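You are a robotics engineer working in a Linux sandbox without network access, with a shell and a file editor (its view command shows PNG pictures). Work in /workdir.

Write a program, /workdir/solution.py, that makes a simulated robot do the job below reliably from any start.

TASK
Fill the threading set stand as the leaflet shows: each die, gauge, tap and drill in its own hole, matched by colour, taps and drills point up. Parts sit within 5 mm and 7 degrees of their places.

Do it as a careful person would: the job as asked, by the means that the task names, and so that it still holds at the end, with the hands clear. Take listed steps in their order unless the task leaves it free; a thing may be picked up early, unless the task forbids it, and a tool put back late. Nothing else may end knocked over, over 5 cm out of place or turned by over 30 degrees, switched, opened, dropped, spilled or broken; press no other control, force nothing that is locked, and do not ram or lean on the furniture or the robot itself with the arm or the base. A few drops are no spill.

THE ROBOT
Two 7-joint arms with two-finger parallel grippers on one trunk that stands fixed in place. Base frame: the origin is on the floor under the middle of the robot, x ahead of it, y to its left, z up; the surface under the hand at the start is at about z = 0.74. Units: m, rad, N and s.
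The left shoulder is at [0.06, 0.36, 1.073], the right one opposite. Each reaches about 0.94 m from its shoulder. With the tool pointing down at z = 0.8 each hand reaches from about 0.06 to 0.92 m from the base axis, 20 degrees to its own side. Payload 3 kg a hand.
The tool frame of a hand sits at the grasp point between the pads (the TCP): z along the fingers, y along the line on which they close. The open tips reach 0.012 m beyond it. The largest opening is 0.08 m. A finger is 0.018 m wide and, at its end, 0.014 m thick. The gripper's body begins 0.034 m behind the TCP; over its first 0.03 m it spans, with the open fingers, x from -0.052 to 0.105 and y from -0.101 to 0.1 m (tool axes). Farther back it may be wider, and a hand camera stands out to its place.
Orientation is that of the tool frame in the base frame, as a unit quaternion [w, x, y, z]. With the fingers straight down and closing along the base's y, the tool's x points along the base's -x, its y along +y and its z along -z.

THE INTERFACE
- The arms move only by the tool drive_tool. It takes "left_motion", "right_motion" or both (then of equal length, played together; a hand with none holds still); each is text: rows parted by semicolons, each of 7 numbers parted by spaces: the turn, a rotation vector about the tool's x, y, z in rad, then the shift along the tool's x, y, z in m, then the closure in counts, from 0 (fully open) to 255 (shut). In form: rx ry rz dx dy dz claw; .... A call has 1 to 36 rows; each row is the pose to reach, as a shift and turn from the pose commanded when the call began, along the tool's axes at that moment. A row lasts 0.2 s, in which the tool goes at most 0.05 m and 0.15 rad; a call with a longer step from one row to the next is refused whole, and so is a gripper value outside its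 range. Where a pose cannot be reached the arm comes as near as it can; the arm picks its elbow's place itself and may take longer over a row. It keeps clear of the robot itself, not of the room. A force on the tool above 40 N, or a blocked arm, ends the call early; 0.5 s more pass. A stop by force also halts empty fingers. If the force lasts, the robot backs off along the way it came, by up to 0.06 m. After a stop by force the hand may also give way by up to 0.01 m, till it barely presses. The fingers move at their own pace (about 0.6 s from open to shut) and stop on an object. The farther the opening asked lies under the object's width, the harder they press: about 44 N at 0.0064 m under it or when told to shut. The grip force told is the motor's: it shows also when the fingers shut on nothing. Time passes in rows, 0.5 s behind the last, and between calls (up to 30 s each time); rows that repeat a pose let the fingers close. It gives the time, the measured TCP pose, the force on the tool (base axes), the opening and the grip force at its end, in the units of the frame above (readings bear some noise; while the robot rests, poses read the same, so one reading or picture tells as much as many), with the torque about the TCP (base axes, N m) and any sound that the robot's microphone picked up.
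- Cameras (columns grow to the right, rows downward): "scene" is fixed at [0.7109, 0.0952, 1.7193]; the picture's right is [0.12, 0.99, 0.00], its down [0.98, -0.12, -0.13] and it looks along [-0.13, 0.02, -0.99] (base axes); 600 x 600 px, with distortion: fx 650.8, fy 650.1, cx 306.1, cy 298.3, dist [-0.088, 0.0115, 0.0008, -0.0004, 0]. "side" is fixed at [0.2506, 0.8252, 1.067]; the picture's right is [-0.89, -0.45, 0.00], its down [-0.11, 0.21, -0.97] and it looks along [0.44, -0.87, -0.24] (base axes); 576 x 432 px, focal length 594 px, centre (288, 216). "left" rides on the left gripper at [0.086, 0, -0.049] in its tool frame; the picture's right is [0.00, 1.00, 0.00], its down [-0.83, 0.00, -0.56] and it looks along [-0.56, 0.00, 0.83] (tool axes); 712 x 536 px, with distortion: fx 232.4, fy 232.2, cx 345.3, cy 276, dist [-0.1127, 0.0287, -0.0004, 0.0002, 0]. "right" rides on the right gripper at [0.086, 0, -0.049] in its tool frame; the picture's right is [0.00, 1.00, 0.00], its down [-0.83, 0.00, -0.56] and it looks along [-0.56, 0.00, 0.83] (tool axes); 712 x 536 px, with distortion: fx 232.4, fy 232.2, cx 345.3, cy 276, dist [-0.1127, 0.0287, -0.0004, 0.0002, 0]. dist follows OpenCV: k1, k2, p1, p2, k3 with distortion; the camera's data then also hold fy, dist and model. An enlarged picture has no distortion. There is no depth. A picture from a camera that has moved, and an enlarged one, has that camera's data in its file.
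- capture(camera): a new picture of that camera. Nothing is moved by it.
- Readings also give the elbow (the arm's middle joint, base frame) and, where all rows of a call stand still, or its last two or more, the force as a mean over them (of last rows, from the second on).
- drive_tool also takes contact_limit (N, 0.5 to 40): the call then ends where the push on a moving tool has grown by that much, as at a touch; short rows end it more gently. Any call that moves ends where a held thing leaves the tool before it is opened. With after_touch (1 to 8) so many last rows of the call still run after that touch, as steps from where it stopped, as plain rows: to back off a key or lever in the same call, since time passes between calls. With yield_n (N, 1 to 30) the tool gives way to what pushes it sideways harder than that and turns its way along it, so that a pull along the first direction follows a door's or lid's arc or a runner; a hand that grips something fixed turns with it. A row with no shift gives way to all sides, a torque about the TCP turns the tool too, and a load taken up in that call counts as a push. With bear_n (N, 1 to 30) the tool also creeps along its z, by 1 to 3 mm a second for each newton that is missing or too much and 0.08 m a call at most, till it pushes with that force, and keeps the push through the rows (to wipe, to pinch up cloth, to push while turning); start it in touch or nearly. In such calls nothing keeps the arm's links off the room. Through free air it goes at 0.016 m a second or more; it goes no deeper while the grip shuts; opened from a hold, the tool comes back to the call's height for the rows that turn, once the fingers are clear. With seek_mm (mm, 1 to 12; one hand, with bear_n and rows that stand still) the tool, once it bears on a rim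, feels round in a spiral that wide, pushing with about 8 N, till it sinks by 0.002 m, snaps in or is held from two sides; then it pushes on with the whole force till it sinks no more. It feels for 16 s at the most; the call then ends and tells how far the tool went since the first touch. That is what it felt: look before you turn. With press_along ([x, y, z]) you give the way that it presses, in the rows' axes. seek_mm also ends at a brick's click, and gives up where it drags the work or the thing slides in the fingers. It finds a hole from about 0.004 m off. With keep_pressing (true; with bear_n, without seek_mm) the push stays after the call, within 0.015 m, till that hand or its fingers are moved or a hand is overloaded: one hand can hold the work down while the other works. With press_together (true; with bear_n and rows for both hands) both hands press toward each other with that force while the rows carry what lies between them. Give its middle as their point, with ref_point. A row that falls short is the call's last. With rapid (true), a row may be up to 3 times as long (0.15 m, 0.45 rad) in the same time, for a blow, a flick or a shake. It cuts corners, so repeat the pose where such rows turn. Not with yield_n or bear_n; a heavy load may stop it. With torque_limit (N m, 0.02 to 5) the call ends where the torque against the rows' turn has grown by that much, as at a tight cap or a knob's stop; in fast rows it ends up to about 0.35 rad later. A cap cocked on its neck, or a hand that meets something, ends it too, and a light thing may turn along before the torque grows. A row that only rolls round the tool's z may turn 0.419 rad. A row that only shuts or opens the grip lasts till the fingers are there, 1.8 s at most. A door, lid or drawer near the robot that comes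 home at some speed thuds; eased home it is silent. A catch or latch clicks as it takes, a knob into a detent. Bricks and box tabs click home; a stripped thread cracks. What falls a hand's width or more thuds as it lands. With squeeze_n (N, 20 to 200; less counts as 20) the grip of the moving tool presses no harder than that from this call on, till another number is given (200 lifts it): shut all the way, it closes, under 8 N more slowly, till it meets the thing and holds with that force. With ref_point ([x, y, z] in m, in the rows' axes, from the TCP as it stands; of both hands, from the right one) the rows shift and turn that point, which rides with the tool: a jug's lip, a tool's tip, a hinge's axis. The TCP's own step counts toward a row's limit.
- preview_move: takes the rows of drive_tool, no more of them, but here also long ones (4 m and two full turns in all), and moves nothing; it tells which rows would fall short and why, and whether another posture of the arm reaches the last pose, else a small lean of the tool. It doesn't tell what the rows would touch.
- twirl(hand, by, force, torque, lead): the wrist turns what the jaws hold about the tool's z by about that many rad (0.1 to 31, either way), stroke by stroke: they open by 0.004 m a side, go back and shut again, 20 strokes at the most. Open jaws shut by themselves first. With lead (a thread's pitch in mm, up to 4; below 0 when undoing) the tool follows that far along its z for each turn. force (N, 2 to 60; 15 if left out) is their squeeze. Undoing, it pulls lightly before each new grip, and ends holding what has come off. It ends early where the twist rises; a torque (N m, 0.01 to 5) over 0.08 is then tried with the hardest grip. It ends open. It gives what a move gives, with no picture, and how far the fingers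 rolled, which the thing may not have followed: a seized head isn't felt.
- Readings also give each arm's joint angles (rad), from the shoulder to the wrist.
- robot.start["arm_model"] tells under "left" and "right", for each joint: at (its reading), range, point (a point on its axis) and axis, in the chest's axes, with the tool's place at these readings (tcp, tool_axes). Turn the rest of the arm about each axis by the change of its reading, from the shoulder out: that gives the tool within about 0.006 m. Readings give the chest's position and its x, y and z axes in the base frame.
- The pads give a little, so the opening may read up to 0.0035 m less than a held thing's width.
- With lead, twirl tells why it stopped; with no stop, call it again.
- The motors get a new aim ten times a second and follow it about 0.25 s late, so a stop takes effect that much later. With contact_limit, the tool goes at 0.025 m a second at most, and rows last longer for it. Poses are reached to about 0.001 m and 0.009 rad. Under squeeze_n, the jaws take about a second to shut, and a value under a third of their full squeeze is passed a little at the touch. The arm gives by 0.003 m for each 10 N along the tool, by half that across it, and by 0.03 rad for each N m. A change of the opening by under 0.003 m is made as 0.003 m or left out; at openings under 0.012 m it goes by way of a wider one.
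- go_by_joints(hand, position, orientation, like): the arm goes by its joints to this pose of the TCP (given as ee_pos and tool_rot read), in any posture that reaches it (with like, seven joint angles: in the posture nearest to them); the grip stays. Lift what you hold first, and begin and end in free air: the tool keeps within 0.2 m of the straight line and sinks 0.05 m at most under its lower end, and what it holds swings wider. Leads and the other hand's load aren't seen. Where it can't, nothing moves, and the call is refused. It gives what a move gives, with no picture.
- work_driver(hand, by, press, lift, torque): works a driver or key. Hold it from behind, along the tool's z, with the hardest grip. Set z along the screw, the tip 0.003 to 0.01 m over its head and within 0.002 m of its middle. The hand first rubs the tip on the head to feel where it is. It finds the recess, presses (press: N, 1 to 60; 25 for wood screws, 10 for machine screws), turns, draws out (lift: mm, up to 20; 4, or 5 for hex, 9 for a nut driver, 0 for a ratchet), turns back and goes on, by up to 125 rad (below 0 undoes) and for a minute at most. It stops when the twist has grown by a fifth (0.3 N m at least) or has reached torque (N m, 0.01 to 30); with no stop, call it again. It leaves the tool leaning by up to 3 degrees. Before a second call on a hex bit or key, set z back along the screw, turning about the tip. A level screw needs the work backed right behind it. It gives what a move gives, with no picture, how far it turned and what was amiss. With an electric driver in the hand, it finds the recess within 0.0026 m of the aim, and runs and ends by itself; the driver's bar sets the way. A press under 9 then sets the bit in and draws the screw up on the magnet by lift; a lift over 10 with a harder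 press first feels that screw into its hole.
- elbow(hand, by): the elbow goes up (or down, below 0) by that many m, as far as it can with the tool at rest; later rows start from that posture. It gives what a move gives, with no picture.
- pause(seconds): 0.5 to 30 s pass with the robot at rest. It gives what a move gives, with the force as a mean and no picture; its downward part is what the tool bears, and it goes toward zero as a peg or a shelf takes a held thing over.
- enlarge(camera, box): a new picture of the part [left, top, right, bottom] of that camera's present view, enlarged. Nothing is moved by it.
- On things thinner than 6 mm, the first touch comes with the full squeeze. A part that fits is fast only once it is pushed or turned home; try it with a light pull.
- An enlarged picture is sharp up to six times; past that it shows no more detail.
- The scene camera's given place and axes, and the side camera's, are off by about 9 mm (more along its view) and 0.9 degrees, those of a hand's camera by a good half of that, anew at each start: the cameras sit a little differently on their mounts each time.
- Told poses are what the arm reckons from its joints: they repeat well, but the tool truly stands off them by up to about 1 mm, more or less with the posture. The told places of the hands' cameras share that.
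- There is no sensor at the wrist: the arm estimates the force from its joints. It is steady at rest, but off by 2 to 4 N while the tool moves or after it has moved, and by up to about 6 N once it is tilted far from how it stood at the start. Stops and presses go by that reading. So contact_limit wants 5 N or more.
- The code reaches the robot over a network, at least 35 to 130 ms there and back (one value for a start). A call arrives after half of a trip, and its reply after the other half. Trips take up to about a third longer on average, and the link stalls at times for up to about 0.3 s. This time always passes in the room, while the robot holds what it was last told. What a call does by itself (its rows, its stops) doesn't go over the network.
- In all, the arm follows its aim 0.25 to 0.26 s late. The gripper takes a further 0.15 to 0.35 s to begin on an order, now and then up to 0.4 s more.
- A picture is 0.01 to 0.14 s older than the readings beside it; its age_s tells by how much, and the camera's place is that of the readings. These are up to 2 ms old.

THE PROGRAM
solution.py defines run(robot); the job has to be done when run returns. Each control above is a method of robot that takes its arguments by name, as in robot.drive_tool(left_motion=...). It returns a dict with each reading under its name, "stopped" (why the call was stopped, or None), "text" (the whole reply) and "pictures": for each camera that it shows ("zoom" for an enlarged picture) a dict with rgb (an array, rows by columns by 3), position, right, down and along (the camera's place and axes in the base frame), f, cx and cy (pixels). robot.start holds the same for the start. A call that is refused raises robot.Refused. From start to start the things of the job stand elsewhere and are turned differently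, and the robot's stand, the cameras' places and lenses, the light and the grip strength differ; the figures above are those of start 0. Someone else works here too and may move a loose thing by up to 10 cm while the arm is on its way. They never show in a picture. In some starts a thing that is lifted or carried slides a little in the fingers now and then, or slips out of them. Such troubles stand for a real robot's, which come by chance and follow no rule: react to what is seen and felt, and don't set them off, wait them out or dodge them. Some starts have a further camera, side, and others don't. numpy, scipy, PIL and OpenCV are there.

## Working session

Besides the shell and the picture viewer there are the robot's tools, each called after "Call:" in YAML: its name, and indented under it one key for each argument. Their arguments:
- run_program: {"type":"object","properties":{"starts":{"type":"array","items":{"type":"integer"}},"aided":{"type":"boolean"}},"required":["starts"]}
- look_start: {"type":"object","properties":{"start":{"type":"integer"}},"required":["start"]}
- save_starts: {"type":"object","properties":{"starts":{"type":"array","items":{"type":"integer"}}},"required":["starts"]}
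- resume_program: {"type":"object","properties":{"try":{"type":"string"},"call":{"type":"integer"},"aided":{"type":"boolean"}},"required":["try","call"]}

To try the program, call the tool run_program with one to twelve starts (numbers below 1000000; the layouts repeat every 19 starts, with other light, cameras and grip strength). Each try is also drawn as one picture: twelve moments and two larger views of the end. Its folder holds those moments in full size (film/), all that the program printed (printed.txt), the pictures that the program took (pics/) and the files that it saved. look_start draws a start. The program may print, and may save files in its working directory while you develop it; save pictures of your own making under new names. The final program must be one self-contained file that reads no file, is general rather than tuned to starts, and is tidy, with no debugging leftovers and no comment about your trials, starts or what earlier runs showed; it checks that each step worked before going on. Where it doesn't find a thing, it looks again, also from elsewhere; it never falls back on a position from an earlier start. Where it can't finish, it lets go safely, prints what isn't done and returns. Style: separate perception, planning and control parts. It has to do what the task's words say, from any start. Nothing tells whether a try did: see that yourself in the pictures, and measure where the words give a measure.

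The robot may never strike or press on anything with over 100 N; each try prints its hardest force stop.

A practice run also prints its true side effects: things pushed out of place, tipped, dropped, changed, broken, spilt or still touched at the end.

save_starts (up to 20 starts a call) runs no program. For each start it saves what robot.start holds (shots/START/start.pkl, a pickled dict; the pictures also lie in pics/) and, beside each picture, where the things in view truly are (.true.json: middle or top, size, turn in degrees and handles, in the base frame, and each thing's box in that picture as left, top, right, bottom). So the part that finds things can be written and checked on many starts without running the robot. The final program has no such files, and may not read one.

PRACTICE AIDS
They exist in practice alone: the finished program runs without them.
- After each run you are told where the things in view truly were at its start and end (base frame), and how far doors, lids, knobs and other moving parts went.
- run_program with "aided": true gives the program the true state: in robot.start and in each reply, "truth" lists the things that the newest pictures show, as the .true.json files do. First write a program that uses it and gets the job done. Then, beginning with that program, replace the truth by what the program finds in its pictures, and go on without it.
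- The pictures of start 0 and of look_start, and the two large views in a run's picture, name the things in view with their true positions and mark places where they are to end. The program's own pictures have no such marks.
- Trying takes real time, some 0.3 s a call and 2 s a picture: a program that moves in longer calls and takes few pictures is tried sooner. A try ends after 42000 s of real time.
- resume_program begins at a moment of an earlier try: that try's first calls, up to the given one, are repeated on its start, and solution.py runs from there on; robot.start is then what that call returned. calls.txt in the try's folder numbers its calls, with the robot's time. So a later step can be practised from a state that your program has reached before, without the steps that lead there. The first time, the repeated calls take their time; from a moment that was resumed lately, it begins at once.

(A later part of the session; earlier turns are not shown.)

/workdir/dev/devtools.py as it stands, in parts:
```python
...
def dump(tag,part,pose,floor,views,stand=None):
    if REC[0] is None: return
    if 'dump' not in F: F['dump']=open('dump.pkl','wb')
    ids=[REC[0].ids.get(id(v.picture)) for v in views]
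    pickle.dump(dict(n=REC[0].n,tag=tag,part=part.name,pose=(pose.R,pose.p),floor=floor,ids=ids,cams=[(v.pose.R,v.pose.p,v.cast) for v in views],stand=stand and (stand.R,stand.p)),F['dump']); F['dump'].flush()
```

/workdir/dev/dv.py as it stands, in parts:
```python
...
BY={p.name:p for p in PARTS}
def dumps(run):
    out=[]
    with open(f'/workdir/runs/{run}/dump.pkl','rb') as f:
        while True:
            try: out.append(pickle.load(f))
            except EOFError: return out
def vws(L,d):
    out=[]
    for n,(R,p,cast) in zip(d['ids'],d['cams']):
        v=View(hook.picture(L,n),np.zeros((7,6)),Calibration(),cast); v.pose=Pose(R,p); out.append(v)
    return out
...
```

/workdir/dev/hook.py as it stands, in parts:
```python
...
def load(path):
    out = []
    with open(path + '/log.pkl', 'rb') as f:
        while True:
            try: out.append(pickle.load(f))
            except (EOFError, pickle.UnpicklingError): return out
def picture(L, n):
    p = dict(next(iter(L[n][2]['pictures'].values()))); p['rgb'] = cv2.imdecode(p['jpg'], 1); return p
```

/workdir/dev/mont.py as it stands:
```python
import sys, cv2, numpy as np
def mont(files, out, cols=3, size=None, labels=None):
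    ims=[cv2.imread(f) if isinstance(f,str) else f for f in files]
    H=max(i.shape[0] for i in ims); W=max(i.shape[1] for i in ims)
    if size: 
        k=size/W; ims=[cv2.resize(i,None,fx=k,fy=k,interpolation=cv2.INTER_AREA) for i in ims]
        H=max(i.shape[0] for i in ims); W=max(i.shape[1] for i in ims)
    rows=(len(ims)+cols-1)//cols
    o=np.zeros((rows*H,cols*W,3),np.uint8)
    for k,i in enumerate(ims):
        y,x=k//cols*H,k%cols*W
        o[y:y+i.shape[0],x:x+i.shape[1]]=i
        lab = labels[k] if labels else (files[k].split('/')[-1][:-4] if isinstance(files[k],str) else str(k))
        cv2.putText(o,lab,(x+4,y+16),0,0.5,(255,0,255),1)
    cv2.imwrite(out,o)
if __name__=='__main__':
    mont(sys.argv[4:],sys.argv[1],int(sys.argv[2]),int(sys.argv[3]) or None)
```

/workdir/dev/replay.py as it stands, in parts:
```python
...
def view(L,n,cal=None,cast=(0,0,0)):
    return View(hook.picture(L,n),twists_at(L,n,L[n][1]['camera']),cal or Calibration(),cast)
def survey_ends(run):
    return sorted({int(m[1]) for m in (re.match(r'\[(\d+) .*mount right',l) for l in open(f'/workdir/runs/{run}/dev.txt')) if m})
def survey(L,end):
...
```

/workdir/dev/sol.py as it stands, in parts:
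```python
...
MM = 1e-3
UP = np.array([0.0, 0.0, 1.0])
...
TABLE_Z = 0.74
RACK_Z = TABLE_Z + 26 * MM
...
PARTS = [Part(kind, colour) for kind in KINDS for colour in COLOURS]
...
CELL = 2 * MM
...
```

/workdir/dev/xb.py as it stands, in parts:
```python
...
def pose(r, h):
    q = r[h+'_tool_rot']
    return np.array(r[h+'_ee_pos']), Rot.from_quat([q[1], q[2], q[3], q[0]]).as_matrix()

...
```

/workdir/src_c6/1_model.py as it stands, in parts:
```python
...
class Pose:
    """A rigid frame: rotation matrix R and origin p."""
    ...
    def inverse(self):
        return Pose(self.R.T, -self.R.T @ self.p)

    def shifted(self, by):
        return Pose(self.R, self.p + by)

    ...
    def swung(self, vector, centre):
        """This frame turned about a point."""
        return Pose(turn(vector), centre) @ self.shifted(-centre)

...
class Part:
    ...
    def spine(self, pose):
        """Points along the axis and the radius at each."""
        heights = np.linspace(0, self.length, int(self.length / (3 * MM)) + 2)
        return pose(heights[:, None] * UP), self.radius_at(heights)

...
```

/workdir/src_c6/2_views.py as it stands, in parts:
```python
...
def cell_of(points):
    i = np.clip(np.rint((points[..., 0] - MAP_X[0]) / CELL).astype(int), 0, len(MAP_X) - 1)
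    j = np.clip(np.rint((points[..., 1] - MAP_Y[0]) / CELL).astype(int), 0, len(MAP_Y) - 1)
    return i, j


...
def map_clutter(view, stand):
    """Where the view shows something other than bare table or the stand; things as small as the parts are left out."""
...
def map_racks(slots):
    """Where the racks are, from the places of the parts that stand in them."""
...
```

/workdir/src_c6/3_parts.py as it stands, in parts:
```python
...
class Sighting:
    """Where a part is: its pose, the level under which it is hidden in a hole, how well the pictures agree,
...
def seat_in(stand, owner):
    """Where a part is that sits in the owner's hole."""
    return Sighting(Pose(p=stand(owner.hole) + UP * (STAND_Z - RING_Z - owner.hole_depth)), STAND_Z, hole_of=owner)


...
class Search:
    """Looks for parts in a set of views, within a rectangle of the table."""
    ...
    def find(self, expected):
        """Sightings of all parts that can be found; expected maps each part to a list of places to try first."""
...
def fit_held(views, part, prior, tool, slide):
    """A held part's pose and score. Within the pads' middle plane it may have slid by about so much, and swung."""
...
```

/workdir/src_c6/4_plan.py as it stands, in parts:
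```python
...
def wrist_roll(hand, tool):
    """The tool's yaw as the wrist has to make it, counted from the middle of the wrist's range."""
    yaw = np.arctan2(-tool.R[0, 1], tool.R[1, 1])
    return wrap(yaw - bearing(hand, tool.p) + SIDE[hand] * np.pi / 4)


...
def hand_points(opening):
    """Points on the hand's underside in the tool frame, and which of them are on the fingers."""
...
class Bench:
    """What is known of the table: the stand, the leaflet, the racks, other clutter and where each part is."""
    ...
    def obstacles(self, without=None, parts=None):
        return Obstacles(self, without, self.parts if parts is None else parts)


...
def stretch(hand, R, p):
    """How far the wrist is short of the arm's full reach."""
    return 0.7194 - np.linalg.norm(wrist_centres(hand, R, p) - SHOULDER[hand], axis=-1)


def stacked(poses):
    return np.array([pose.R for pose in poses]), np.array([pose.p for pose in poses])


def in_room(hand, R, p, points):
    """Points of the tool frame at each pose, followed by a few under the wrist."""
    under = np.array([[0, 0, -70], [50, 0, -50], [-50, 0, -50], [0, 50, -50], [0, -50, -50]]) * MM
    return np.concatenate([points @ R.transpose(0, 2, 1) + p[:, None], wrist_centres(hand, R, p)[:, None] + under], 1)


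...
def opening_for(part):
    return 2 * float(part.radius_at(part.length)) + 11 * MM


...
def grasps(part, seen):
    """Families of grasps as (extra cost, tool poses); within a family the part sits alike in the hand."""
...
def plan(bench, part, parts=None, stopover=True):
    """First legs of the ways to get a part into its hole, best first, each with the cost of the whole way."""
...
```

View /workdir/v/a.png

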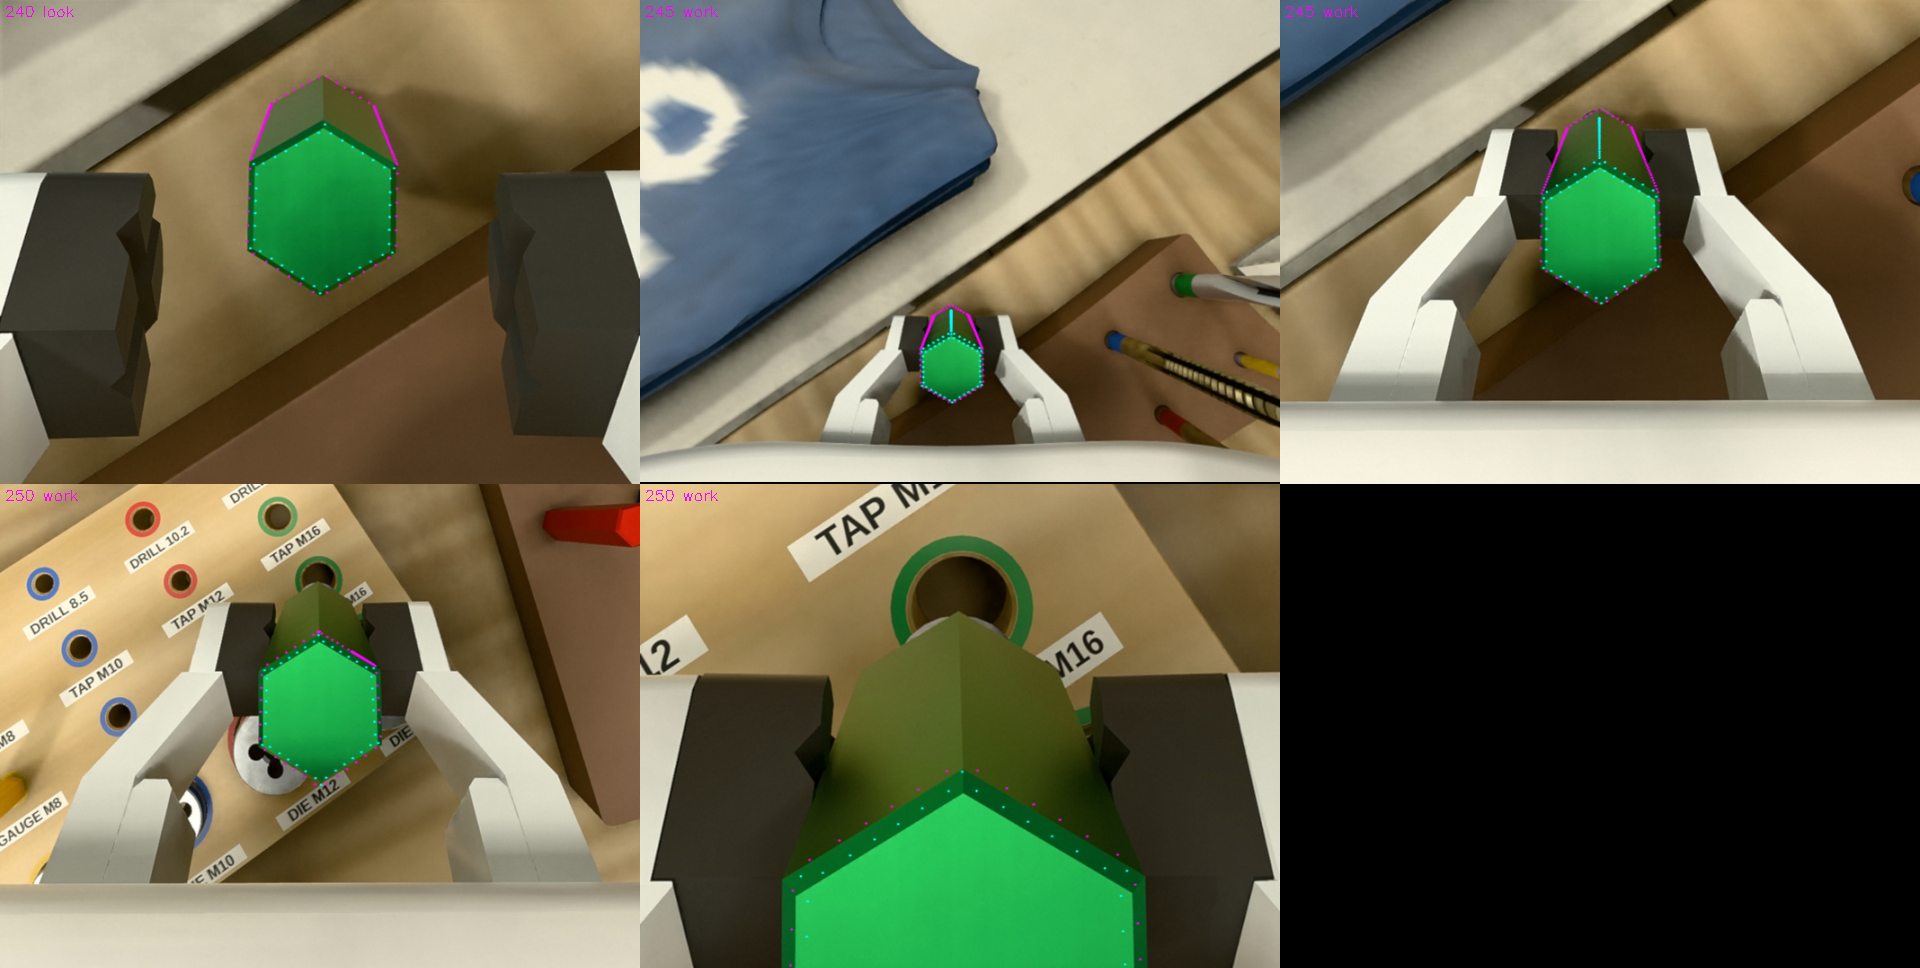

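```bash
cd /workdir/dev && cat > t38.py <<'E'
"""Simulated slides: prior is displaced from the recorded pose."""
from dv import *
import re
rng=np.random.default_rng(0)
def tool_at(L,n,cam):
    # true tool pose from camera pose is not recorded; use told
    h=L[n][1]['camera']
    r=next(L[k][2] for k in range(n,-1,-1) if h+'_ee_pos' in L[k][2]); w,x,y,z=r[h+'_tool_rot']
    return Pose(Rotation.from_quat([x,y,z,w]).as_matrix(),r[h+'_ee_pos'])
def cases(run):
    L=hook.load('/workdir/runs/'+run); lines={}
    for l in open(f'/workdir/runs/{run}/dev.txt'):
        m=re.match(r'\[(\d+) ',l)
        if m: lines.setdefault(int(m[1]),[]).append(l)
    prev=None
    for d in dumps(run):
        txt=' '.join(lines.get(d['n'],[]))
        if d['tag']=='work' and 'grasp' in txt: prev=d; continue
        if d['tag']=='work' and 'high' in txt and prev:
            V0=vws(L,prev); V=vws(L,d)
            true=V[0].pose@V0[0].pose.inverse()@Pose(*prev['pose'])
            s0=float(re.search(r'grasp \S+ (\S+)',' '.join(lines[prev['n']]))[1])
            yield d['n'],BY[d['part']],V[1:],true,tool_at(L,d['ids'][0],V[0]),s0
        prev=None
if __name__=='__main__':
  for run in sys.argv[1:]:
    for n,part,V,true,tool,s0 in cases(run):
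        if part.kind=='die' and rng.random()<.5: continue
        grip=true(UP*true.inverse()(tool.p)[2]); out=[]
        for name,prior in (('0',true),('d3',true.shifted(UP*3*MM)),('d8',true.shifted(UP*8*MM)),('s.06',true.swung(tool.R[:,1]*.06,grip)),('s-.15',true.swung(tool.R[:,1]*-.15,grip)),('x3',true.shifted(tool.R[:,0]*3*MM))):
            p1,a=fit_held(V,part,prior,tool,.3*MM); p2,b=fit_held(V,part,prior,tool,3*MM)
            e=(p2.p-true.p)*1000
            out.append('%s %.2f %.2f e%.1f/%.1f'%(name,a,b,np.hypot(*e[:2]),e[2]))
        print(run[-2:],n,'%-12s'%part.name,'t%3d'%np.degrees(np.arcsin(tool.R[2,0])),'%.2f |'%s0,' | '.join(out),flush=True)
E
(timeout 550 python t38.py 018_start11 > o1.txt &) ; timeout 550 python t38.py 018_start18 > o2.txt; sleep 5; cat o1.txt o2.txt
```

```text
11 93 red die      t 10 0.95 | 0 0.92 0.93 e0.3/-0.2 | d3 0.86 0.92 e0.3/-0.1 | d8 0.20 0.92 e0.2/-0.1 | s.06 0.90 0.92 e0.1/-0.1 | s-.15 0.62 0.94 e0.8/-0.4 | x3 0.85 0.87 e0.3/0.5
11 218 yellow gauge t  0 0.98 | 0 0.98 0.98 e0.9/-0.2 | d3 0.99 0.98 e1.0/-0.2 | d8 0.80 0.81 e0.3/5.8 | s.06 0.98 0.99 e0.8/-0.3 | s-.15 0.90 0.91 e7.0/-2.8 | x3 0.99 0.99 e1.1/0.4
11 250 green gauge  t 40 0.77 | 0 0.68 0.67 e1.3/0.0 | d3 0.66 0.68 e1.3/-0.3 | d8 0.53 0.43 e4.7/8.6 | s.06 0.63 0.63 e2.5/0.1 | s-.15 0.66 0.69 e1.0/0.1 | x3 0.64 0.64 e2.2/0.1
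11 324 blue gauge   t  0 0.94 | 0 0.94 0.94 e0.2/-0.1 | d3 0.93 0.94 e0.2/-0.1 | d8 0.70 0.78 e1.7/3.8 | s.06 0.94 0.94 e0.1/-0.2 | s-.15 0.88 0.87 e4.5/-1.5 | x3 0.93 0.93 e0.3/0.3
11 356 red gauge    t 10 0.99 | 0 0.99 0.99 e0.3/-0.1 | d3 0.99 0.99 e0.3/-0.1 | d8 0.71 0.86 e2.7/3.1 | s.06 0.99 0.99 e0.2/-0.1 | s-.15 0.84 0.93 e4.9/-3.3 | x3 0.99 0.99 e0.3/0.2
11 388 green tap    t 20 0.62 | 0 0.78 0.76 e0.1/0.3 | d3 0.76 0.77 e0.1/0.4 | d8 0.19 0.77 e0.1/0.5 | s.06 0.58 0.74 e1.4/1.9 | s-.15 0.00 0.00 e13.8/-14.3 | x3 0.78 0.78 e0.2/1.8
11 421 yellow tap   t-30 0.78 | 0 0.86 0.88 e0.2/-0.1 | d3 0.89 0.88 e0.2/-0.1 | d8 0.50 0.86 e0.9/0.1 | s.06 0.88 0.89 e3.2/0.7 | s-.15 0.87 0.87 e4.0/-0.7 | x3 0.67 0.88 e1.9/0.9
11 466 blue tap     t-19 0.90 | 0 0.87 0.88 e1.1/-0.3 | d3 0.85 0.88 e1.1/-0.3 | d8 0.35 0.88 e1.1/-0.2 | s.06 0.87 0.87 e1.3/0.7 | s-.15 0.89 0.89 e5.5/-1.8 | x3 0.60 0.84 e1.9/2.0
11 498 red tap      t-30 0.89 | 0 0.88 0.88 e0.5/-0.5 | d3 0.84 0.88 e0.5/-0.5 | d8 0.32 0.89 e2.3/-1.3 | s.06 0.88 0.88 e0.3/-0.4 | s-.15 0.56 0.89 e8.2/-3.4 | x3 0.89 0.88 e1.3/-0.4
11 533 blue drill   t-29 0.83 | 0 0.70 0.71 e1.9/-1.0 | d3 0.66 0.71 e1.7/-0.9 | d8 0.31 0.71 e1.6/-0.8 | s.06 0.69 0.71 e1.2/-0.8 | s-.15 0.35 0.69 e5.6/-2.9 | x3 0.70 0.69 e1.6/-0.3
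11 565 red drill    t-19 0.68 | 0 0.69 0.69 e0.8/-0.9 | d3 0.68 0.69 e0.7/-0.8 | d8 0.37 0.70 e0.6/-0.7 | s.06 0.41 0.70 e0.5/-0.7 | s-.15 0.00 0.71 e13.9/-12.6 | x3 0.70 0.70 e1.0/-0.2
11 683 green drill  t-49 0.87 | 0 0.86 0.87 e0.8/-0.6 | d3 0.83 0.87 e0.7/-0.6 | d8 0.45 0.87 e0.7/-0.5 | s.06 0.85 0.87 e0.5/-0.3 | s-.15 0.11 0.86 e6.7/-4.9 | x3 0.88 0.88 e0.9/-0.4
11 807 yellow drill t-29 0.90 | 0 0.83 0.83 e0.8/-0.4 | d3 0.80 0.83 e0.7/-0.4 | d8 0.38 0.83 e0.6/-0.3 | s.06 0.83 0.83 e0.1/-0.1 | s-.15 0.53 0.82 e7.2/-3.1 | x3 0.83 0.82 e0.8/0.1
18 165 blue die     t  0 0.94 | 0 0.91 0.91 e0.3/-0.1 | d3 0.89 0.91 e0.2/-0.1 | d8 0.33 0.91 e0.1/-0.0 | s.06 0.91 0.91 e0.0/-0.0 | s-.15 0.53 0.85 e1.8/-1.0 | x3 0.27 0.89 e1.0/1.1
18 346 red gauge    t 20 0.99 | 0 0.99 0.99 e0.5/0.0 | d3 0.99 0.99 e0.5/0.0 | d8 0.72 0.89 e1.0/1.8 | s.06 0.99 0.99 e0.5/-0.1 | s-.15 0.85 0.92 e5.0/-4.9 | x3 0.99 0.99 e0.5/0.4
18 392 blue gauge   t-30 0.91 | 0 0.93 0.93 e2.2/0.2 | d3 0.94 0.93 e2.1/0.2 | d8 0.68 0.93 e1.9/0.2 | s.06 0.94 0.94 e1.1/0.2 | s-.15 0.94 0.94 e4.2/0.4 | x3 0.82 0.95 e3.0/0.3
18 428 yellow gauge t 10 0.99 | 0 0.99 0.99 e0.5/-0.4 | d3 0.99 0.99 e0.5/-0.4 | d8 0.69 0.92 e0.8/0.3 | s.06 0.99 0.99 e0.4/-0.6 | s-.15 0.82 0.91 e5.2/-3.4 | x3 0.99 0.99 e0.3/0.3
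18 460 green gauge  t-20 0.99 | 0 0.99 0.99 e0.2/-0.2 | d3 0.98 0.99 e0.1/-0.2 | d8 0.76 0.99 e0.1/-0.1 | s.06 0.98 0.99 e0.4/-0.1 | s-.15 0.99 0.98 e5.8/-1.4 | x3 0.99 0.99 e1.0/-0.1
18 495 yellow tap   t-20 0.91 | 0 0.92 0.85 e1.1/0.5 | d3 0.86 0.86 e1.1/0.5 | d8 0.61 0.86 e1.1/0.5 | s.06 0.93 0.84 e2.0/0.6 | s-.15 0.83 0.89 e6.0/-1.7 | x3 0.72 0.93 e0.8/0.9
18 531 yellow tap   t 21 0.92 | 0 0.92 0.91 e0.3/-0.1 | d3 0.90 0.92 e0.2/0.3 | d8 0.55 0.91 e0.1/0.8 | s.06 0.91 0.90 e1.5/1.3 | s-.15 0.48 0.87 e6.8/-5.6 | x3 0.76 0.90 e1.8/4.5
18 564 blue tap     t-19 0.84 | 0 0.88 0.88 e2.2/-1.0 | d3 0.87 0.89 e2.3/-1.0 | d8 0.33 0.89 e2.2/-1.0 | s.06 0.87 0.87 e0.5/-0.4 | s-.15 0.59 0.90 e5.7/-2.1 | x3 0.58 0.86 e0.2/1.0
18 617 red tap      t 19 0.87 | 0 0.79 0.80 e0.3/-0.1 | d3 0.78 0.80 e0.2/0.1 | d8 0.29 0.79 e0.2/0.4 | s.06 0.43 0.77 e1.0/1.5 | s-.15 0.00 0.30 e11.7/-11.0 | x3 0.49 0.79 e0.3/2.6
18 652 green tap    t 19 0.76 | 0 0.80 0.80 e0.1/-0.0 | d3 0.78 0.80 e0.1/0.1 | d8 0.29 0.80 e0.2/0.3 | s.06 0.77 0.77 e0.4/0.5 | s-.15 0.00 0.21 e13.5/-14.5 | x3 0.80 0.79 e0.2/1.6
18 685 blue drill   t-30 0.82 | 0 0.71 0.72 e2.4/-1.1 | d3 0.63 0.72 e2.3/-0.9 | d8 0.30 0.72 e2.0/-0.8 | s.06 0.67 0.72 e1.7/-0.7 | s-.15 0.36 0.75 e8.3/-3.7 | x3 0.62 0.71 e2.3/-0.5
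18 833 blue drill   t 40 0.82 | 0 0.87 0.87 e0.5/0.9 | d3 0.87 0.86 e1.0/1.6 | d8 0.53 0.86 e2.1/3.0 | s.06 0.87 0.87 e0.6/1.3 | s-.15 0.66 0.89 e1.3/-4.7 | x3 0.65 0.87 e0.6/0.9
18 857 red drill    t-39 0.86 | 0 0.75 0.76 e2.5/-1.4 | d3 0.69 0.76 e2.5/-1.4 | d8 0.32 0.76 e2.3/-1.3 | s.06 0.75 0.75 e1.1/-0.5 | s-.15 0.16 0.82 e9.0/-4.7 | x3 0.60 0.77 e2.0/-0.6
18 892 green drill  t-40 0.88 | 0 0.84 0.84 e1.1/-0.7 | d3 0.82 0.84 e1.0/-0.6 | d8 0.47 0.84 e0.9/-0.5 | s.06 0.85 0.84 e0.8/-0.5 | s-.15 0.06 0.85 e8.0/-6.1 | x3 0.85 0.86 e1.1/-0.3
18 943 yellow drill t-30 0.86 | 0 0.88 0.88 e1.4/-0.6 | d3 0.84 0.88 e1.4/-0.6 | d8 0.43 0.88 e1.3/-0.5 | s.06 0.87 0.88 e1.0/-0.4 | s-.15 0.57 0.89 e5.6/-2.2 | x3 0.88 0.87 e1.0/0.2
18 1054 blue drill   t-44 0.92 | 0 0.88 0.88 e0.6/0.2 | d3 0.85 0.88 e0.7/0.2 | d8 0.38 0.88 e0.8/0.3 | s.06 0.87 0.86 e2.6/0.8 | s-.15 0.57 0.87 e5.9/-1.9 | x3 0.55 0.87 e1.1/0.6
```

```bash
cd /workdir/dev && cat > rb.py <<'E'
"""bench(run,k): the bench after survey k, rebuilt from the log (cached)."""
from replay import *
import pickle,os,sys
BY={p.name:p for p in PARTS}
def pack(b):
    return dict(stand=(b.stand.R,b.stand.p),leaflet=(b.leaflet.R,b.leaflet.p),clutter=b.clutter,racks=b.racks,slots=b.slots,
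      parts={p.name:(s.pose.R,s.pose.p,s.floor,s.score,s.hole_of and s.hole_of.name) for p,s in b.parts.items()})
def unpack(d):
    b=Bench(Pose(*d['stand']),Pose(*d['leaflet'])); b.clutter,b.racks,b.slots=d['clutter'],d['racks'],d['slots']
    for n,(R,p,fl,sc,h) in d['parts'].items(): b.parts[BY[n]]=Sighting(Pose(R,p),fl,sc,BY.get(h))
    return b
def bench(run,k,L=None):
    f=f'/tmp/bench_{run}_{k}.pkl'
    if os.path.exists(f): return unpack(pickle.load(open(f,'rb')))
    L=L or hook.load('/workdir/runs/'+run); end=survey_ends(run)[k]
    St,V,cal,miss,leaf=survey(L,end)
    sc=[n for n in range(end,max(end-110,0),-1) if L[n][0]=='capture'][:9][-1]
    b=Bench(St,leaf); b.clutter=map_clutter(view(L,sc,cal['scene'],V[0].cast),St)
    old=bench(run,0,L) if k else None
    exp={p:[old.parts[p],seat_in(St,p)] if old and p in old.parts else [] for p in PARTS}
    b.parts=Search(V,St.p[:2]-[.45,.55],St.p[:2]+[.4,.55],St,leaf).find(exp)
    b.slots=[s.pose.p for s in b.parts.values() if s.floor==RACK_Z]+(old.slots if old else []); b.racks=map_racks(b.slots)
    pickle.dump(pack(b),open(f,'wb')); return b
def show(b,part=None,tool=None,name='a'):
    o=b.obstacles(part); im=cv2.applyColorMap(np.uint8(np.clip((o.tight-TABLE_Z)/.18*255,0,255)),cv2.COLORMAP_TURBO)
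    if part:
        for p,r in zip(*part.spine(b.parts[part].pose)):
            i,j=cell_of(p); cv2.circle(im,(int(j),int(i)),int(r/CELL),(255,255,255),1)
    return cv2.resize(im[100:480,130:670][::-1,::-1],None,fx=1.6,fy=1.6,interpolation=cv2.INTER_NEAREST)
E
cat ../runs/018_start18/dev.txt | grep -E "NO WAY|TROUBLE|found|  at|mount right" | cut -c1-150 | head -40; python - <<'E'
from rb import *
from mont import mont
L=hook.load('/workdir/runs/018_start18'); ends=survey_ends('018_start18'); print(ends)
b=bench('018_start18',1,L); p=BY['red die']; print(b.parts[p].pose.p,b.parts[p].pose.axis,b.parts[p].floor)
sc=[n for n in range(ends[1],0,-1) if L[n][0]=='capture'][:9][-1]
mont([show(b,p),cv2.resize(hook.picture(L,sc)['rgb'][:,:,::-1][100:500,50:550],None,fx=1.6,fy=1.6)],'/workdir/v/a.png',2,None,['map','scene'])
E
```

```text
[75 50s] mount right 4 [-6.17  1.91 -0.17 11.68 -5.63 -4.99] [-0.66  0.23  0.85 -0.61  0.95  0.19 -0.29] 0.16 [789.04  63.17 776.6 ] -1.7786
[75 71s] found 0.93 0.60 0.92 0.92 0.99 0.78 0.94 0.93 0.71 0.69 0.74 0.71 0.82 0.76 0.80 0.83
[84 87s] found 0.93 0.60 0.92 0.92 0.99 0.78 0.94 0.93 0.71 0.69 0.74 0.71 0.82 0.76 0.80 0.83
[150 143s] found 0.93 0.91 0.92 0.92 0.99 0.78 0.94 0.93 0.71 0.69 0.74 0.71 0.82 0.76 0.80 0.83
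[191 187s] TROUBLE red die it is no longer in the fingers
[268 243s] mount right 4 [-6.58  2.17 -0.29 12.03 -5.3  -4.74] [ 0.03 -0.12  0.8   0.53  0.86 -0.48 -0.28] 0.18 [788.8   63.53 776.6 ] -1.7779
[268 246s] found 0.92 0.87 0.87 0.92 0.98 0.76 0.95 0.89 0.71 0.76 0.76 0.70 0.83 0.74 0.80 0.83
[268 246s]   at red die [680.74 184.79 740.2 ] [-0. -0.  1.] 0.74
[268 250s] NO WAY blue die
[268 250s] NO WAY red die
[297 285s] NO WAY blue die
[297 286s] NO WAY red die
[328 320s] NO WAY blue die
[328 321s] NO WAY red die
[374 379s] NO WAY blue die
[374 379s] NO WAY red die
[410 420s] NO WAY blue die
[410 421s] NO WAY red die
[446 464s] NO WAY blue die
[446 464s] NO WAY red die
[478 498s] NO WAY blue die
[478 499s] NO WAY red die
[513 550s] NO WAY blue die
[513 551s] NO WAY red die
[549 595s] NO WAY blue die
[549 595s] NO WAY red die
[602 651s] NO WAY blue die
[602 651s] NO WAY red die
[635 692s] NO WAY blue die
[635 692s] NO WAY red die
[670 731s] NO WAY blue die
[670 731s] NO WAY red die
[740 801s] TROUBLE blue drill the arm was stopped on its way
[819 854s] mount right 4 [-6.42  1.69  0.04 11.06 -5.11 -3.89] [ 0.08 -0.38  0.62  0.48  1.17 -0.42 -0.17] 0.16 [788.71  63.58 776.6 ] -1.7793
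[819 858s] found 0.86* 0.89 0.88 0.91* 0.96* 0.71* 0.84* 0.86* 0.63* 0.58* 0.64* 0.64* 0.83 0.77 0.81 0.82
[843 884s] NO WAY blue die
[843 885s] NO WAY red die
[843 891s] NO WAY blue drill
[875 932s] NO WAY blue die
[875 932s] NO WAY red die
[75, 268, 819, 1037, 1148, 1224]
[0.68 0.18 0.74] [-0. -0.  1.] 0.74
```

View /workdir/v/a.png

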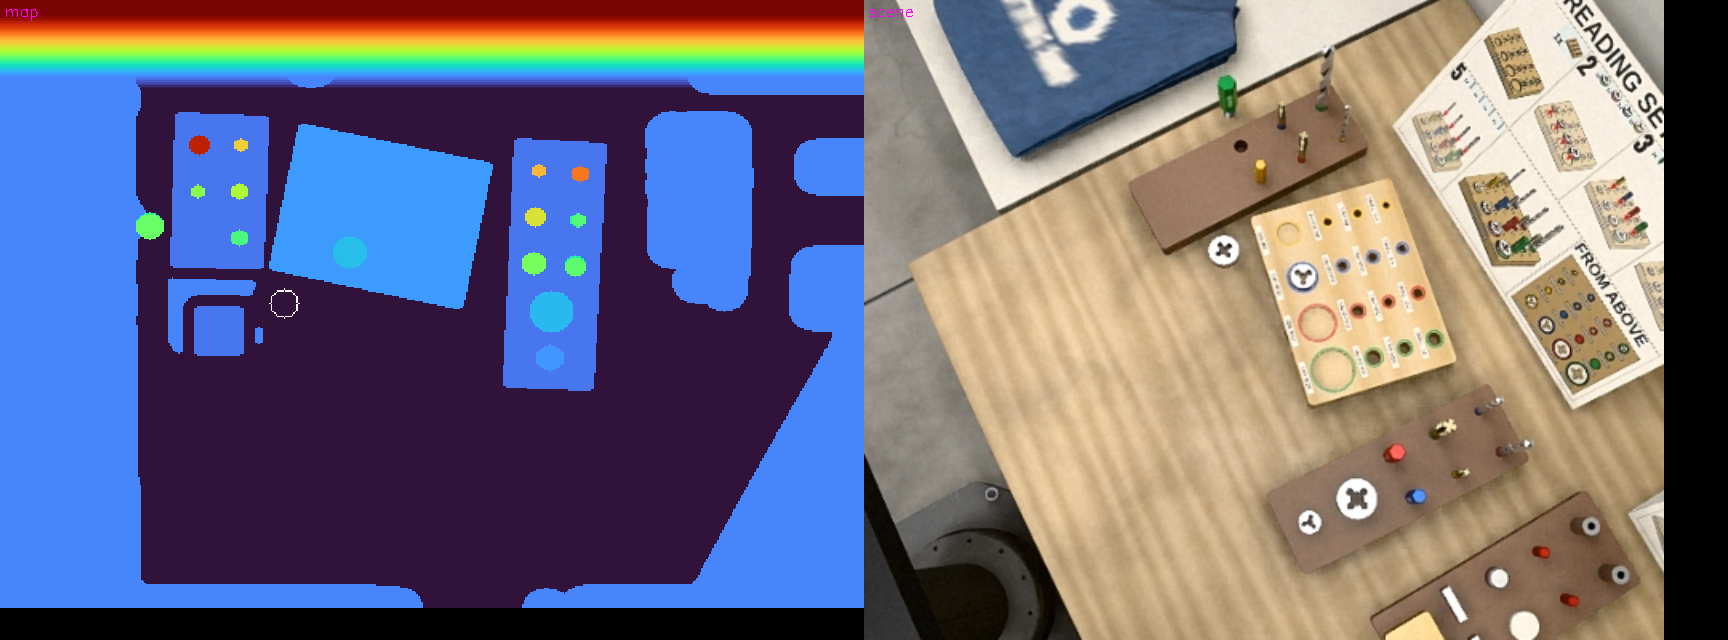

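```bash
cd /workdir && ls runs/018_start18; sed -n 176,194p runs/018_start18/replies.txt | cut -c1-230; grep -E "^\[(17|18|19)[0-9] " runs/018_start18/dev.txt | cut -c1-150; for r in runs/01[2-7]*; do echo $r; grep -E "TROUBLE" $r/dev.txt | cut -c1-100 | head -5; done
```

```text
calls.txt
dev.txt
dump.pkl
film
film.png
log.pkl
pics
printed.txt
replies.txt
solution.py
176 drive_tool {'left_motion': 4, 'contact_limit': 7.0} "193.2 [0.745, 0.1016, 0.7888] [-0.8, 0.2, 2.2] 0.0283 stopped in row 4 (left hand): the force on the tool changed by as much as was asked; the commanded pose now lies on the
177 drive_tool {'left_motion': 1} '194.2 [0.7449, 0.1016, 0.7887] [-0.6, 0.3, 2.2] 0.0384 ' 
178 drive_tool {'left_motion': 5} '195.8 [0.7447, 0.1018, 0.8285] [-1.5, -0.3, -1.9] 0.0384 ' 
179 capture {'camera': 'left'} 'taken' 
180 enlarge {'camera': 'left', 'box': [248, 215, 442, 361]} '3.54 times; it has an f, cx and cy of its own' 
181 preview_move {'left_motion': 7} 'every row is in reach' 
182 drive_tool {'left_motion': 13} '199.5 [0.6469, 0.2665, 0.8217] [-2.2, 0.4, 2.1] 0.0493 ' 
183 capture {'camera': 'left'} 'taken' 
184 enlarge {'camera': 'left', 'box': [231, 211, 452, 377]} '3.07 times; it has an f, cx and cy of its own' 
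185 drive_tool {'left_motion': 2} '200.8 [0.647, 0.2664, 0.817] [-1.3, 0.8, 1.7] 0.0493 ' 
186 drive_tool {'left_motion': 9, 'contact_limit': 9} '203.2 [0.6468, 0.2654, 0.7824] [-1.2, 0.3, 1.5] 0.0493 ' 
187 drive_tool {'left_motion': 1} '204.9 [0.6467, 0.2655, 0.7823] [-1.1, 0.3, 1.3] 0.0372 ' 
188 capture {'camera': 'left'} 'taken' 
189 enlarge {'camera': 'left', 'box': [200, 235, 489, 453]} '2.23 times; it has an f, cx and cy of its own' 
190 drive_tool {'left_motion': 4} '206.6 [0.6465, 0.2663, 0.7954] [-1.8, -0.4, -0.6] 0.0372 ' 
191 drive_tool {'left_motion': 10} '208.4 [0.7025, 0.1253, 0.8159] [-1.5, 1.2, 0.3] 0.0 stopped in row 6 (left hand): the held thing left the tool; the commanded pose is now the measured one' 
192 drive_tool {'left_motion': 6} '210.2 [0.7021, 0.1256, 0.9531] [0.0, 0.1, 0.6] 0.0 ' 
193 drive_tool {'left_motion': 17} '214.2 [0.3495, 0.55, 1.0803] [-0.8, -1.5, 0.4] 0.0 ' 
194 capture {'camera': 'scene'} 'taken' 
[171 168s]   off [-0.26 -0.06 -7.18] lean [10.08  4.95] (0.93 0.93 0.1) 14 -0.3 [ 0.   -0.1  -3.27]
[174 171s]   off [-0.27  0.19 -2.89] lean [8.32 4.73] (0.93 0.93 0.1) 12 -0.0 [ 0.04  0.06 -2.15]
[176 173s] sunk blue die 2.3 [-0.8  0.2  2.2]
[180 176s] placed 0.91 [  0.36  -0.63   0.03 -14.27  -3.36]
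[181 176s] leg red die left 0.0 tilt 0 
[184 179s] hover 0.95 [ 0.1   0.13  0.1  -0.49 -0.23 -0.  ]
[189 184s] grasp 0.0372 0.95 [ 0.26 -0.08  0.08  0.5  -4.11 -0.  ]
[191 187s] STOPPED left [-30.33  80.22  -0.15  -7.92  -1.43 101.39] stopped in row 6 (left hand): the held thing left the tool; the commanded pose is 
[191 187s] TROUBLE red die it is no longer in the fingers
runs/012_start5
runs/013_start1
[202 212s] TROUBLE yellow die it is not seen where it was put
[431 429s] TROUBLE yellow die the fingers did not get hold of it
[569 544s] TROUBLE blue die it is not seen where it was put
[692 648s] TROUBLE red die it is not seen where it was put
[815 752s] TROUBLE red die it is not seen where it was put
runs/014_start1
runs/015_start1
[146 141s] TROUBLE blue die it is no longer in the fingers
[472 467s] TROUBLE yellow gauge it is not seen where it was put
runs/016_start1
runs/017_start5grep: runs/014_start1/dev.txt: No such file or directory
grep: runs/016_start1/dev.txt: No such file or directory
```

```bash
cd /workdir/dev && cat ../runs/018_start3/dev.txt | grep -E "NO WAY|TROUBLE|found|  at|leg " | cut -c1-150 | head -60; python - <<'E'
from rb import *
from mont import mont
R='018_start3'
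L=hook.load('/workdir/runs/'+R); ends=survey_ends(R); print(ends)
b=bench(R,0,L); p=BY['green gauge']; print(b.parts[p].pose.p*1000,b.parts[p].pose.axis,b.parts[p].floor)
sc=[n for n in range(ends[0],0,-1) if L[n][0]=='capture'][:9][-1]
mont([show(b,p),cv2.resize(hook.picture(L,sc)['rgb'][:,:,::-1][100:500,50:550],None,fx=1.6,fy=1.6)],'/workdir/v/a.png',2,None,['map','scene'])
E
```

```text
[77 79s] found 0.94 0.94 0.92 0.94 0.99 0.83 0.96 0.89 0.72 0.76 0.76 0.75 0.87 0.78 0.81 0.86
[77 79s]   at green gauge [781.7  386.33 751.82] [-0.13  0.99 -0.01] 0.0
[80 92s] leg red die left 0.9 tilt 10 
[109 119s] leg green die left 1.4 tilt 20 
[228 249s] TROUBLE green die it could not be brought to its place
[303 310s] found 0.93 0.92 0.87* 0.93 0.99 0.87 0.95 0.90 0.81 0.72 0.77 0.79 0.86 0.78 0.81 0.86
[306 314s] leg green die left 1.7 tilt -20 
[335 347s] leg yellow die left 1.7 tilt 30 
[364 379s] leg blue die left 1.7 tilt -20 
[392 417s] NO WAY green gauge
[393 419s] leg yellow gauge left 0.7 tilt 10 
[424 458s] NO WAY green gauge
[429 464s] leg red gauge left 1.3 tilt 0 
[461 501s] NO WAY green gauge
[462 503s] leg blue gauge left 1.2 tilt 10 
[493 539s] NO WAY green gauge
[494 548s] leg blue tap left 1.4 tilt -10 
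[525 583s] NO WAY green gauge
[529 592s] leg yellow tap right 2.2 tilt -10 
[560 625s] NO WAY green gauge
[564 630s] leg red tap left 0.8 tilt 0 
[568 633s] leg red tap left 0.5 tilt 0 
[822 869s] TROUBLE red tap it did not go into the hole
[895 931s] found 0.82* 0.86* 0.86* 0.82* 0.98* 0.71* 0.90* 0.90 0.62* 0.66* 0.71 0.80 0.86 0.74 0.82 0.82
[906 948s] found 0.82* 0.86* 0.86* 0.82* 0.98* 0.71* 0.90* 0.90 0.62* 0.66* 0.74 0.80 0.86 0.74 0.82 0.82
[906 948s]   at red tap [820.63 287.75 771.3 ] [0.57 0.82 0.01] 0.0
[906 950s] NO WAY red tap
[907 952s] leg green tap left 1.1 tilt 10 
[941 992s] leg green gauge left 14.6 tilt 0 VIA [0.71 0.71 0.  ]
[965 1016s] leg green gauge left 6.6 tilt 45 VIA [0. 0. 1.]
[994 1046s] leg green gauge left 1.3 tilt 1 
[1025 1080s] NO WAY red tap
[1029 1092s] leg red drill right 1.8 tilt -20 
[1060 1128s] NO WAY red tap
[1061 1133s] leg blue drill right 0.9 tilt -10 
[1092 1167s] NO WAY red tap
[1096 1173s] leg green drill left 1.3 tilt -20 
[1127 1207s] NO WAY red tap
[1128 1208s] leg yellow drill left 1.1 tilt 20 
[1160 1245s] NO WAY red tap
[1232 1308s] found 0.82* 0.86* 0.86* 0.81* 0.97* 0.67* 0.91* 0.93* 0.64* 0.67* 0.76 0.64* 0.77* 0.72* 0.78* 0.77*
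[1232 1309s] NO WAY red tap
[1308 1376s] found 0.83* 0.86* 0.86* 0.81* 0.97* 0.68* 0.90* 0.92* 0.64* 0.68* 0.75 0.65* 0.76* 0.71* 0.78* 0.77*
[1308 1377s] NO WAY red tap
[1382 1440s] found 0.83* 0.88* 0.86* 0.81* 0.97* 0.66* 0.87* 0.93* 0.63* 0.65* 0.76 0.64* 0.75* 0.71* 0.78* 0.77*
[77, 303, 895, 1232, 1308, 1382]
[781.69 386.35 751.79] [-0.13  0.99 -0.01] 0.0
```

View /workdir/v/a.png

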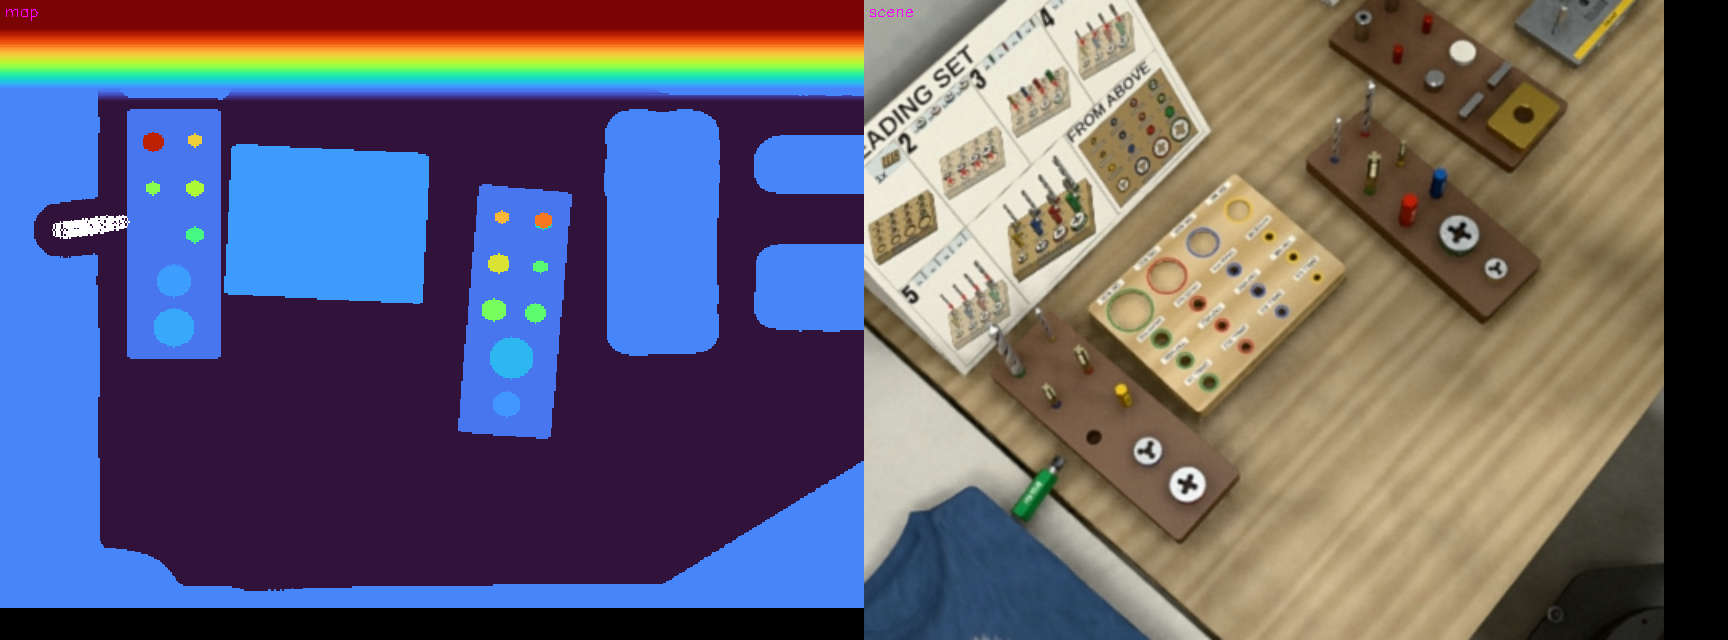

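```bash
cd /workdir/dev && cat > t39.py <<'E'
from rb import *
def why(hand,tool,opening,o):
    R,p=stacked([tool]); spare=min(stretch(hand,R,p)[0],stretch(hand,R,p+UP*.08)[0]); roll=abs(wrist_roll(hand,tool))
    pts,f=hand_points(opening); P=in_room(hand,R,p,pts)[0]; f=np.r_[f,np.zeros(len(P)-len(f),bool)]
    gap=P[:,2]-o.tight[cell_of(P)]-np.where(f,.5*MM,3*MM); k=gap.argmin()
    return 'spare %.0f roll %.2f gap %.1f at %s (tool %s)'%(spare*1000,roll,gap[k]*1000,np.round(P[k]*1000),np.round(pts[k]*1000) if k<len(pts) else 'wrist')
if __name__=='__main__':
    b=bench(sys.argv[1],int(sys.argv[2])); p=BY[sys.argv[3]]; s=b.parts[p]; o=b.obstacles(p); print(s.pose.p,s.pose.axis,s.floor)
    for extra,picks in grasps(p,s):
        for t in picks[:1]:
            print('%.1f yaw %4.0f tilt %3.0f'%(extra,np.degrees(np.arctan2(-t.R[0,1],t.R[1,1])),np.degrees(np.arcsin(t.R[2,0]))),why('left' if s.pose.p[1]>0 else 'right',t,opening_for(p),o))
    print([(round(l.cost,1),l.hand) for l in plan(b,p)][:5])
E
python t39.py 018_start3 0 "green gauge"; python t39.py 018_start3 2 "red tap"
```

```text
[0.78 0.39 0.75] [-0.13  0.99 -0.01] 0.0
1.0 yaw   98 tilt   0 spare 79 roll 2.39 gap -8.8 at [740. 434. 762.] (tool [-10.  35.  -6.])
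1.1 yaw   98 tilt   0 spare 78 roll 2.41 gap -8.7 at [741. 423. 762.] (tool [-10.  35.  -6.])
1.1 yaw   98 tilt   0 spare 79 roll 2.38 gap -8.9 at [738. 446. 762.] (tool [-10.  35.  -6.])
1.3 yaw   98 tilt   0 spare 78 roll 2.43 gap 3.5 at [817. 423. 774.] (tool [-12. -40. -15.])
1.3 yaw   98 tilt   0 spare 79 roll 2.36 gap -9.1 at [737. 457. 761.] (tool [-10.  35.  -6.])
1.0 yaw  -82 tilt   0 spare 79 roll 0.75 gap -8.8 at [812. 424. 762.] (tool [-10.  35.  -6.])
1.1 yaw  -82 tilt   0 spare 78 roll 0.73 gap -8.7 at [812. 422. 762.] (tool [ 0. 35. -6.])
1.1 yaw  -82 tilt   0 spare 79 roll 0.76 gap -8.9 at [809. 445. 762.] (tool [ 0. 35. -6.])
1.3 yaw  -82 tilt   0 spare 78 roll 0.72 gap 3.5 at [817. 423. 774.] (tool [ 12.  40. -15.])
1.3 yaw  -82 tilt   0 spare 79 roll 0.78 gap -9.1 at [808. 457. 761.] (tool [ 0. 35. -6.])
1.0 yaw   98 tilt  45 spare 56 roll 2.37 gap -22.0 at [779. 517. 751.] (tool [-52. -15. -44.])
1.0 yaw   98 tilt  45 spare 58 roll 2.38 gap -21.9 at [781. 507. 751.] (tool [-52. -15. -44.])
1.4 yaw   98 tilt  38 spare 63 roll 2.37 gap -14.9 at [737. 455. 756.] (tool [-10.  35.  -6.])
1.4 yaw   98 tilt  38 spare 64 roll 2.38 gap -14.8 at [739. 445. 756.] (tool [-10.  35.  -6.])
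1.8 yaw   98 tilt  30 spare 69 roll 2.37 gap -13.1 at [737. 455. 757.] (tool [-10.  35.  -6.])
1.8 yaw   98 tilt  30 spare 70 roll 2.38 gap -13.0 at [739. 445. 758.] (tool [-10.  35.  -6.])
[(np.float64(9.4), 'left'), (np.float64(9.4), 'left'), (np.float64(9.4), 'left'), (np.float64(9.8), 'left'), (np.float64(9.9), 'left')]
[0.82 0.29 0.77] [0.53 0.85 0.02] 0.0
1.0 yaw   58 tilt   0 spare 14 roll 1.84 gap -81.8 at [882. 357. 825.] (tool [-42. -15. -44.])
1.1 yaw   58 tilt   0 spare 21 roll 1.85 gap -82.1 at [881. 354. 825.] (tool [-52. -15. -44.])
1.1 yaw   58 tilt   0 spare 7 roll 1.82 gap -137.6 at [874. 336. 767.] (tool [ -7. -18.  13.])
1.3 yaw   58 tilt   0 spare 27 roll 1.87 gap -82.3 at [874. 342. 825.] (tool [-52. -15. -44.])
1.3 yaw   58 tilt   0 spare 1 roll 1.81 gap -137.3 at [875. 351. 767.] (tool [ -7. -12.  13.])
1.0 yaw -122 tilt   0 spare 14 roll 1.30 gap -79.8 at [874. 339. 827.] (tool [ 23.  17. -46.])
1.1 yaw -122 tilt   0 spare 21 roll 1.29 gap -54.1 at [880. 352. 853.] (tool [ 50.  15. -72.])
1.1 yaw -122 tilt   0 spare 7 roll 1.32 gap -137.6 at [874. 336. 767.] (tool [ 7. 18. 13.])
1.3 yaw -122 tilt   0 spare 27 roll 1.27 gap -68.3 at [883. 357. 839.] (tool [ 69.  15. -58.])
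1.3 yaw -122 tilt   0 spare 1 roll 1.33 gap -137.3 at [874. 336. 767.] (tool [-7. 18. 13.])
1.0 yaw   58 tilt  45 spare -95 roll 1.81 gap -137.4 at [874. 336. 767.] (tool [ -7. -18.  13.])
1.0 yaw   58 tilt  45 spare -88 roll 1.82 gap -126.3 at [871. 344. 778.] (tool [-10. -12.  -6.])
1.4 yaw   58 tilt  38 spare -79 roll 1.81 gap -137.4 at [875. 337. 767.] (tool [ -7. -18.  13.])
1.4 yaw   58 tilt  38 spare -72 roll 1.82 gap -124.4 at [871. 345. 780.] (tool [-10. -12.  -6.])
1.8 yaw   58 tilt  30 spare -60 roll 1.81 gap -137.4 at [870. 343. 767.] (tool [ -7. -12.  13.])
1.8 yaw   58 tilt  30 spare -54 roll 1.82 gap -122.6 at [871. 345. 782.] (tool [-10. -12.  -6.])
[]
```

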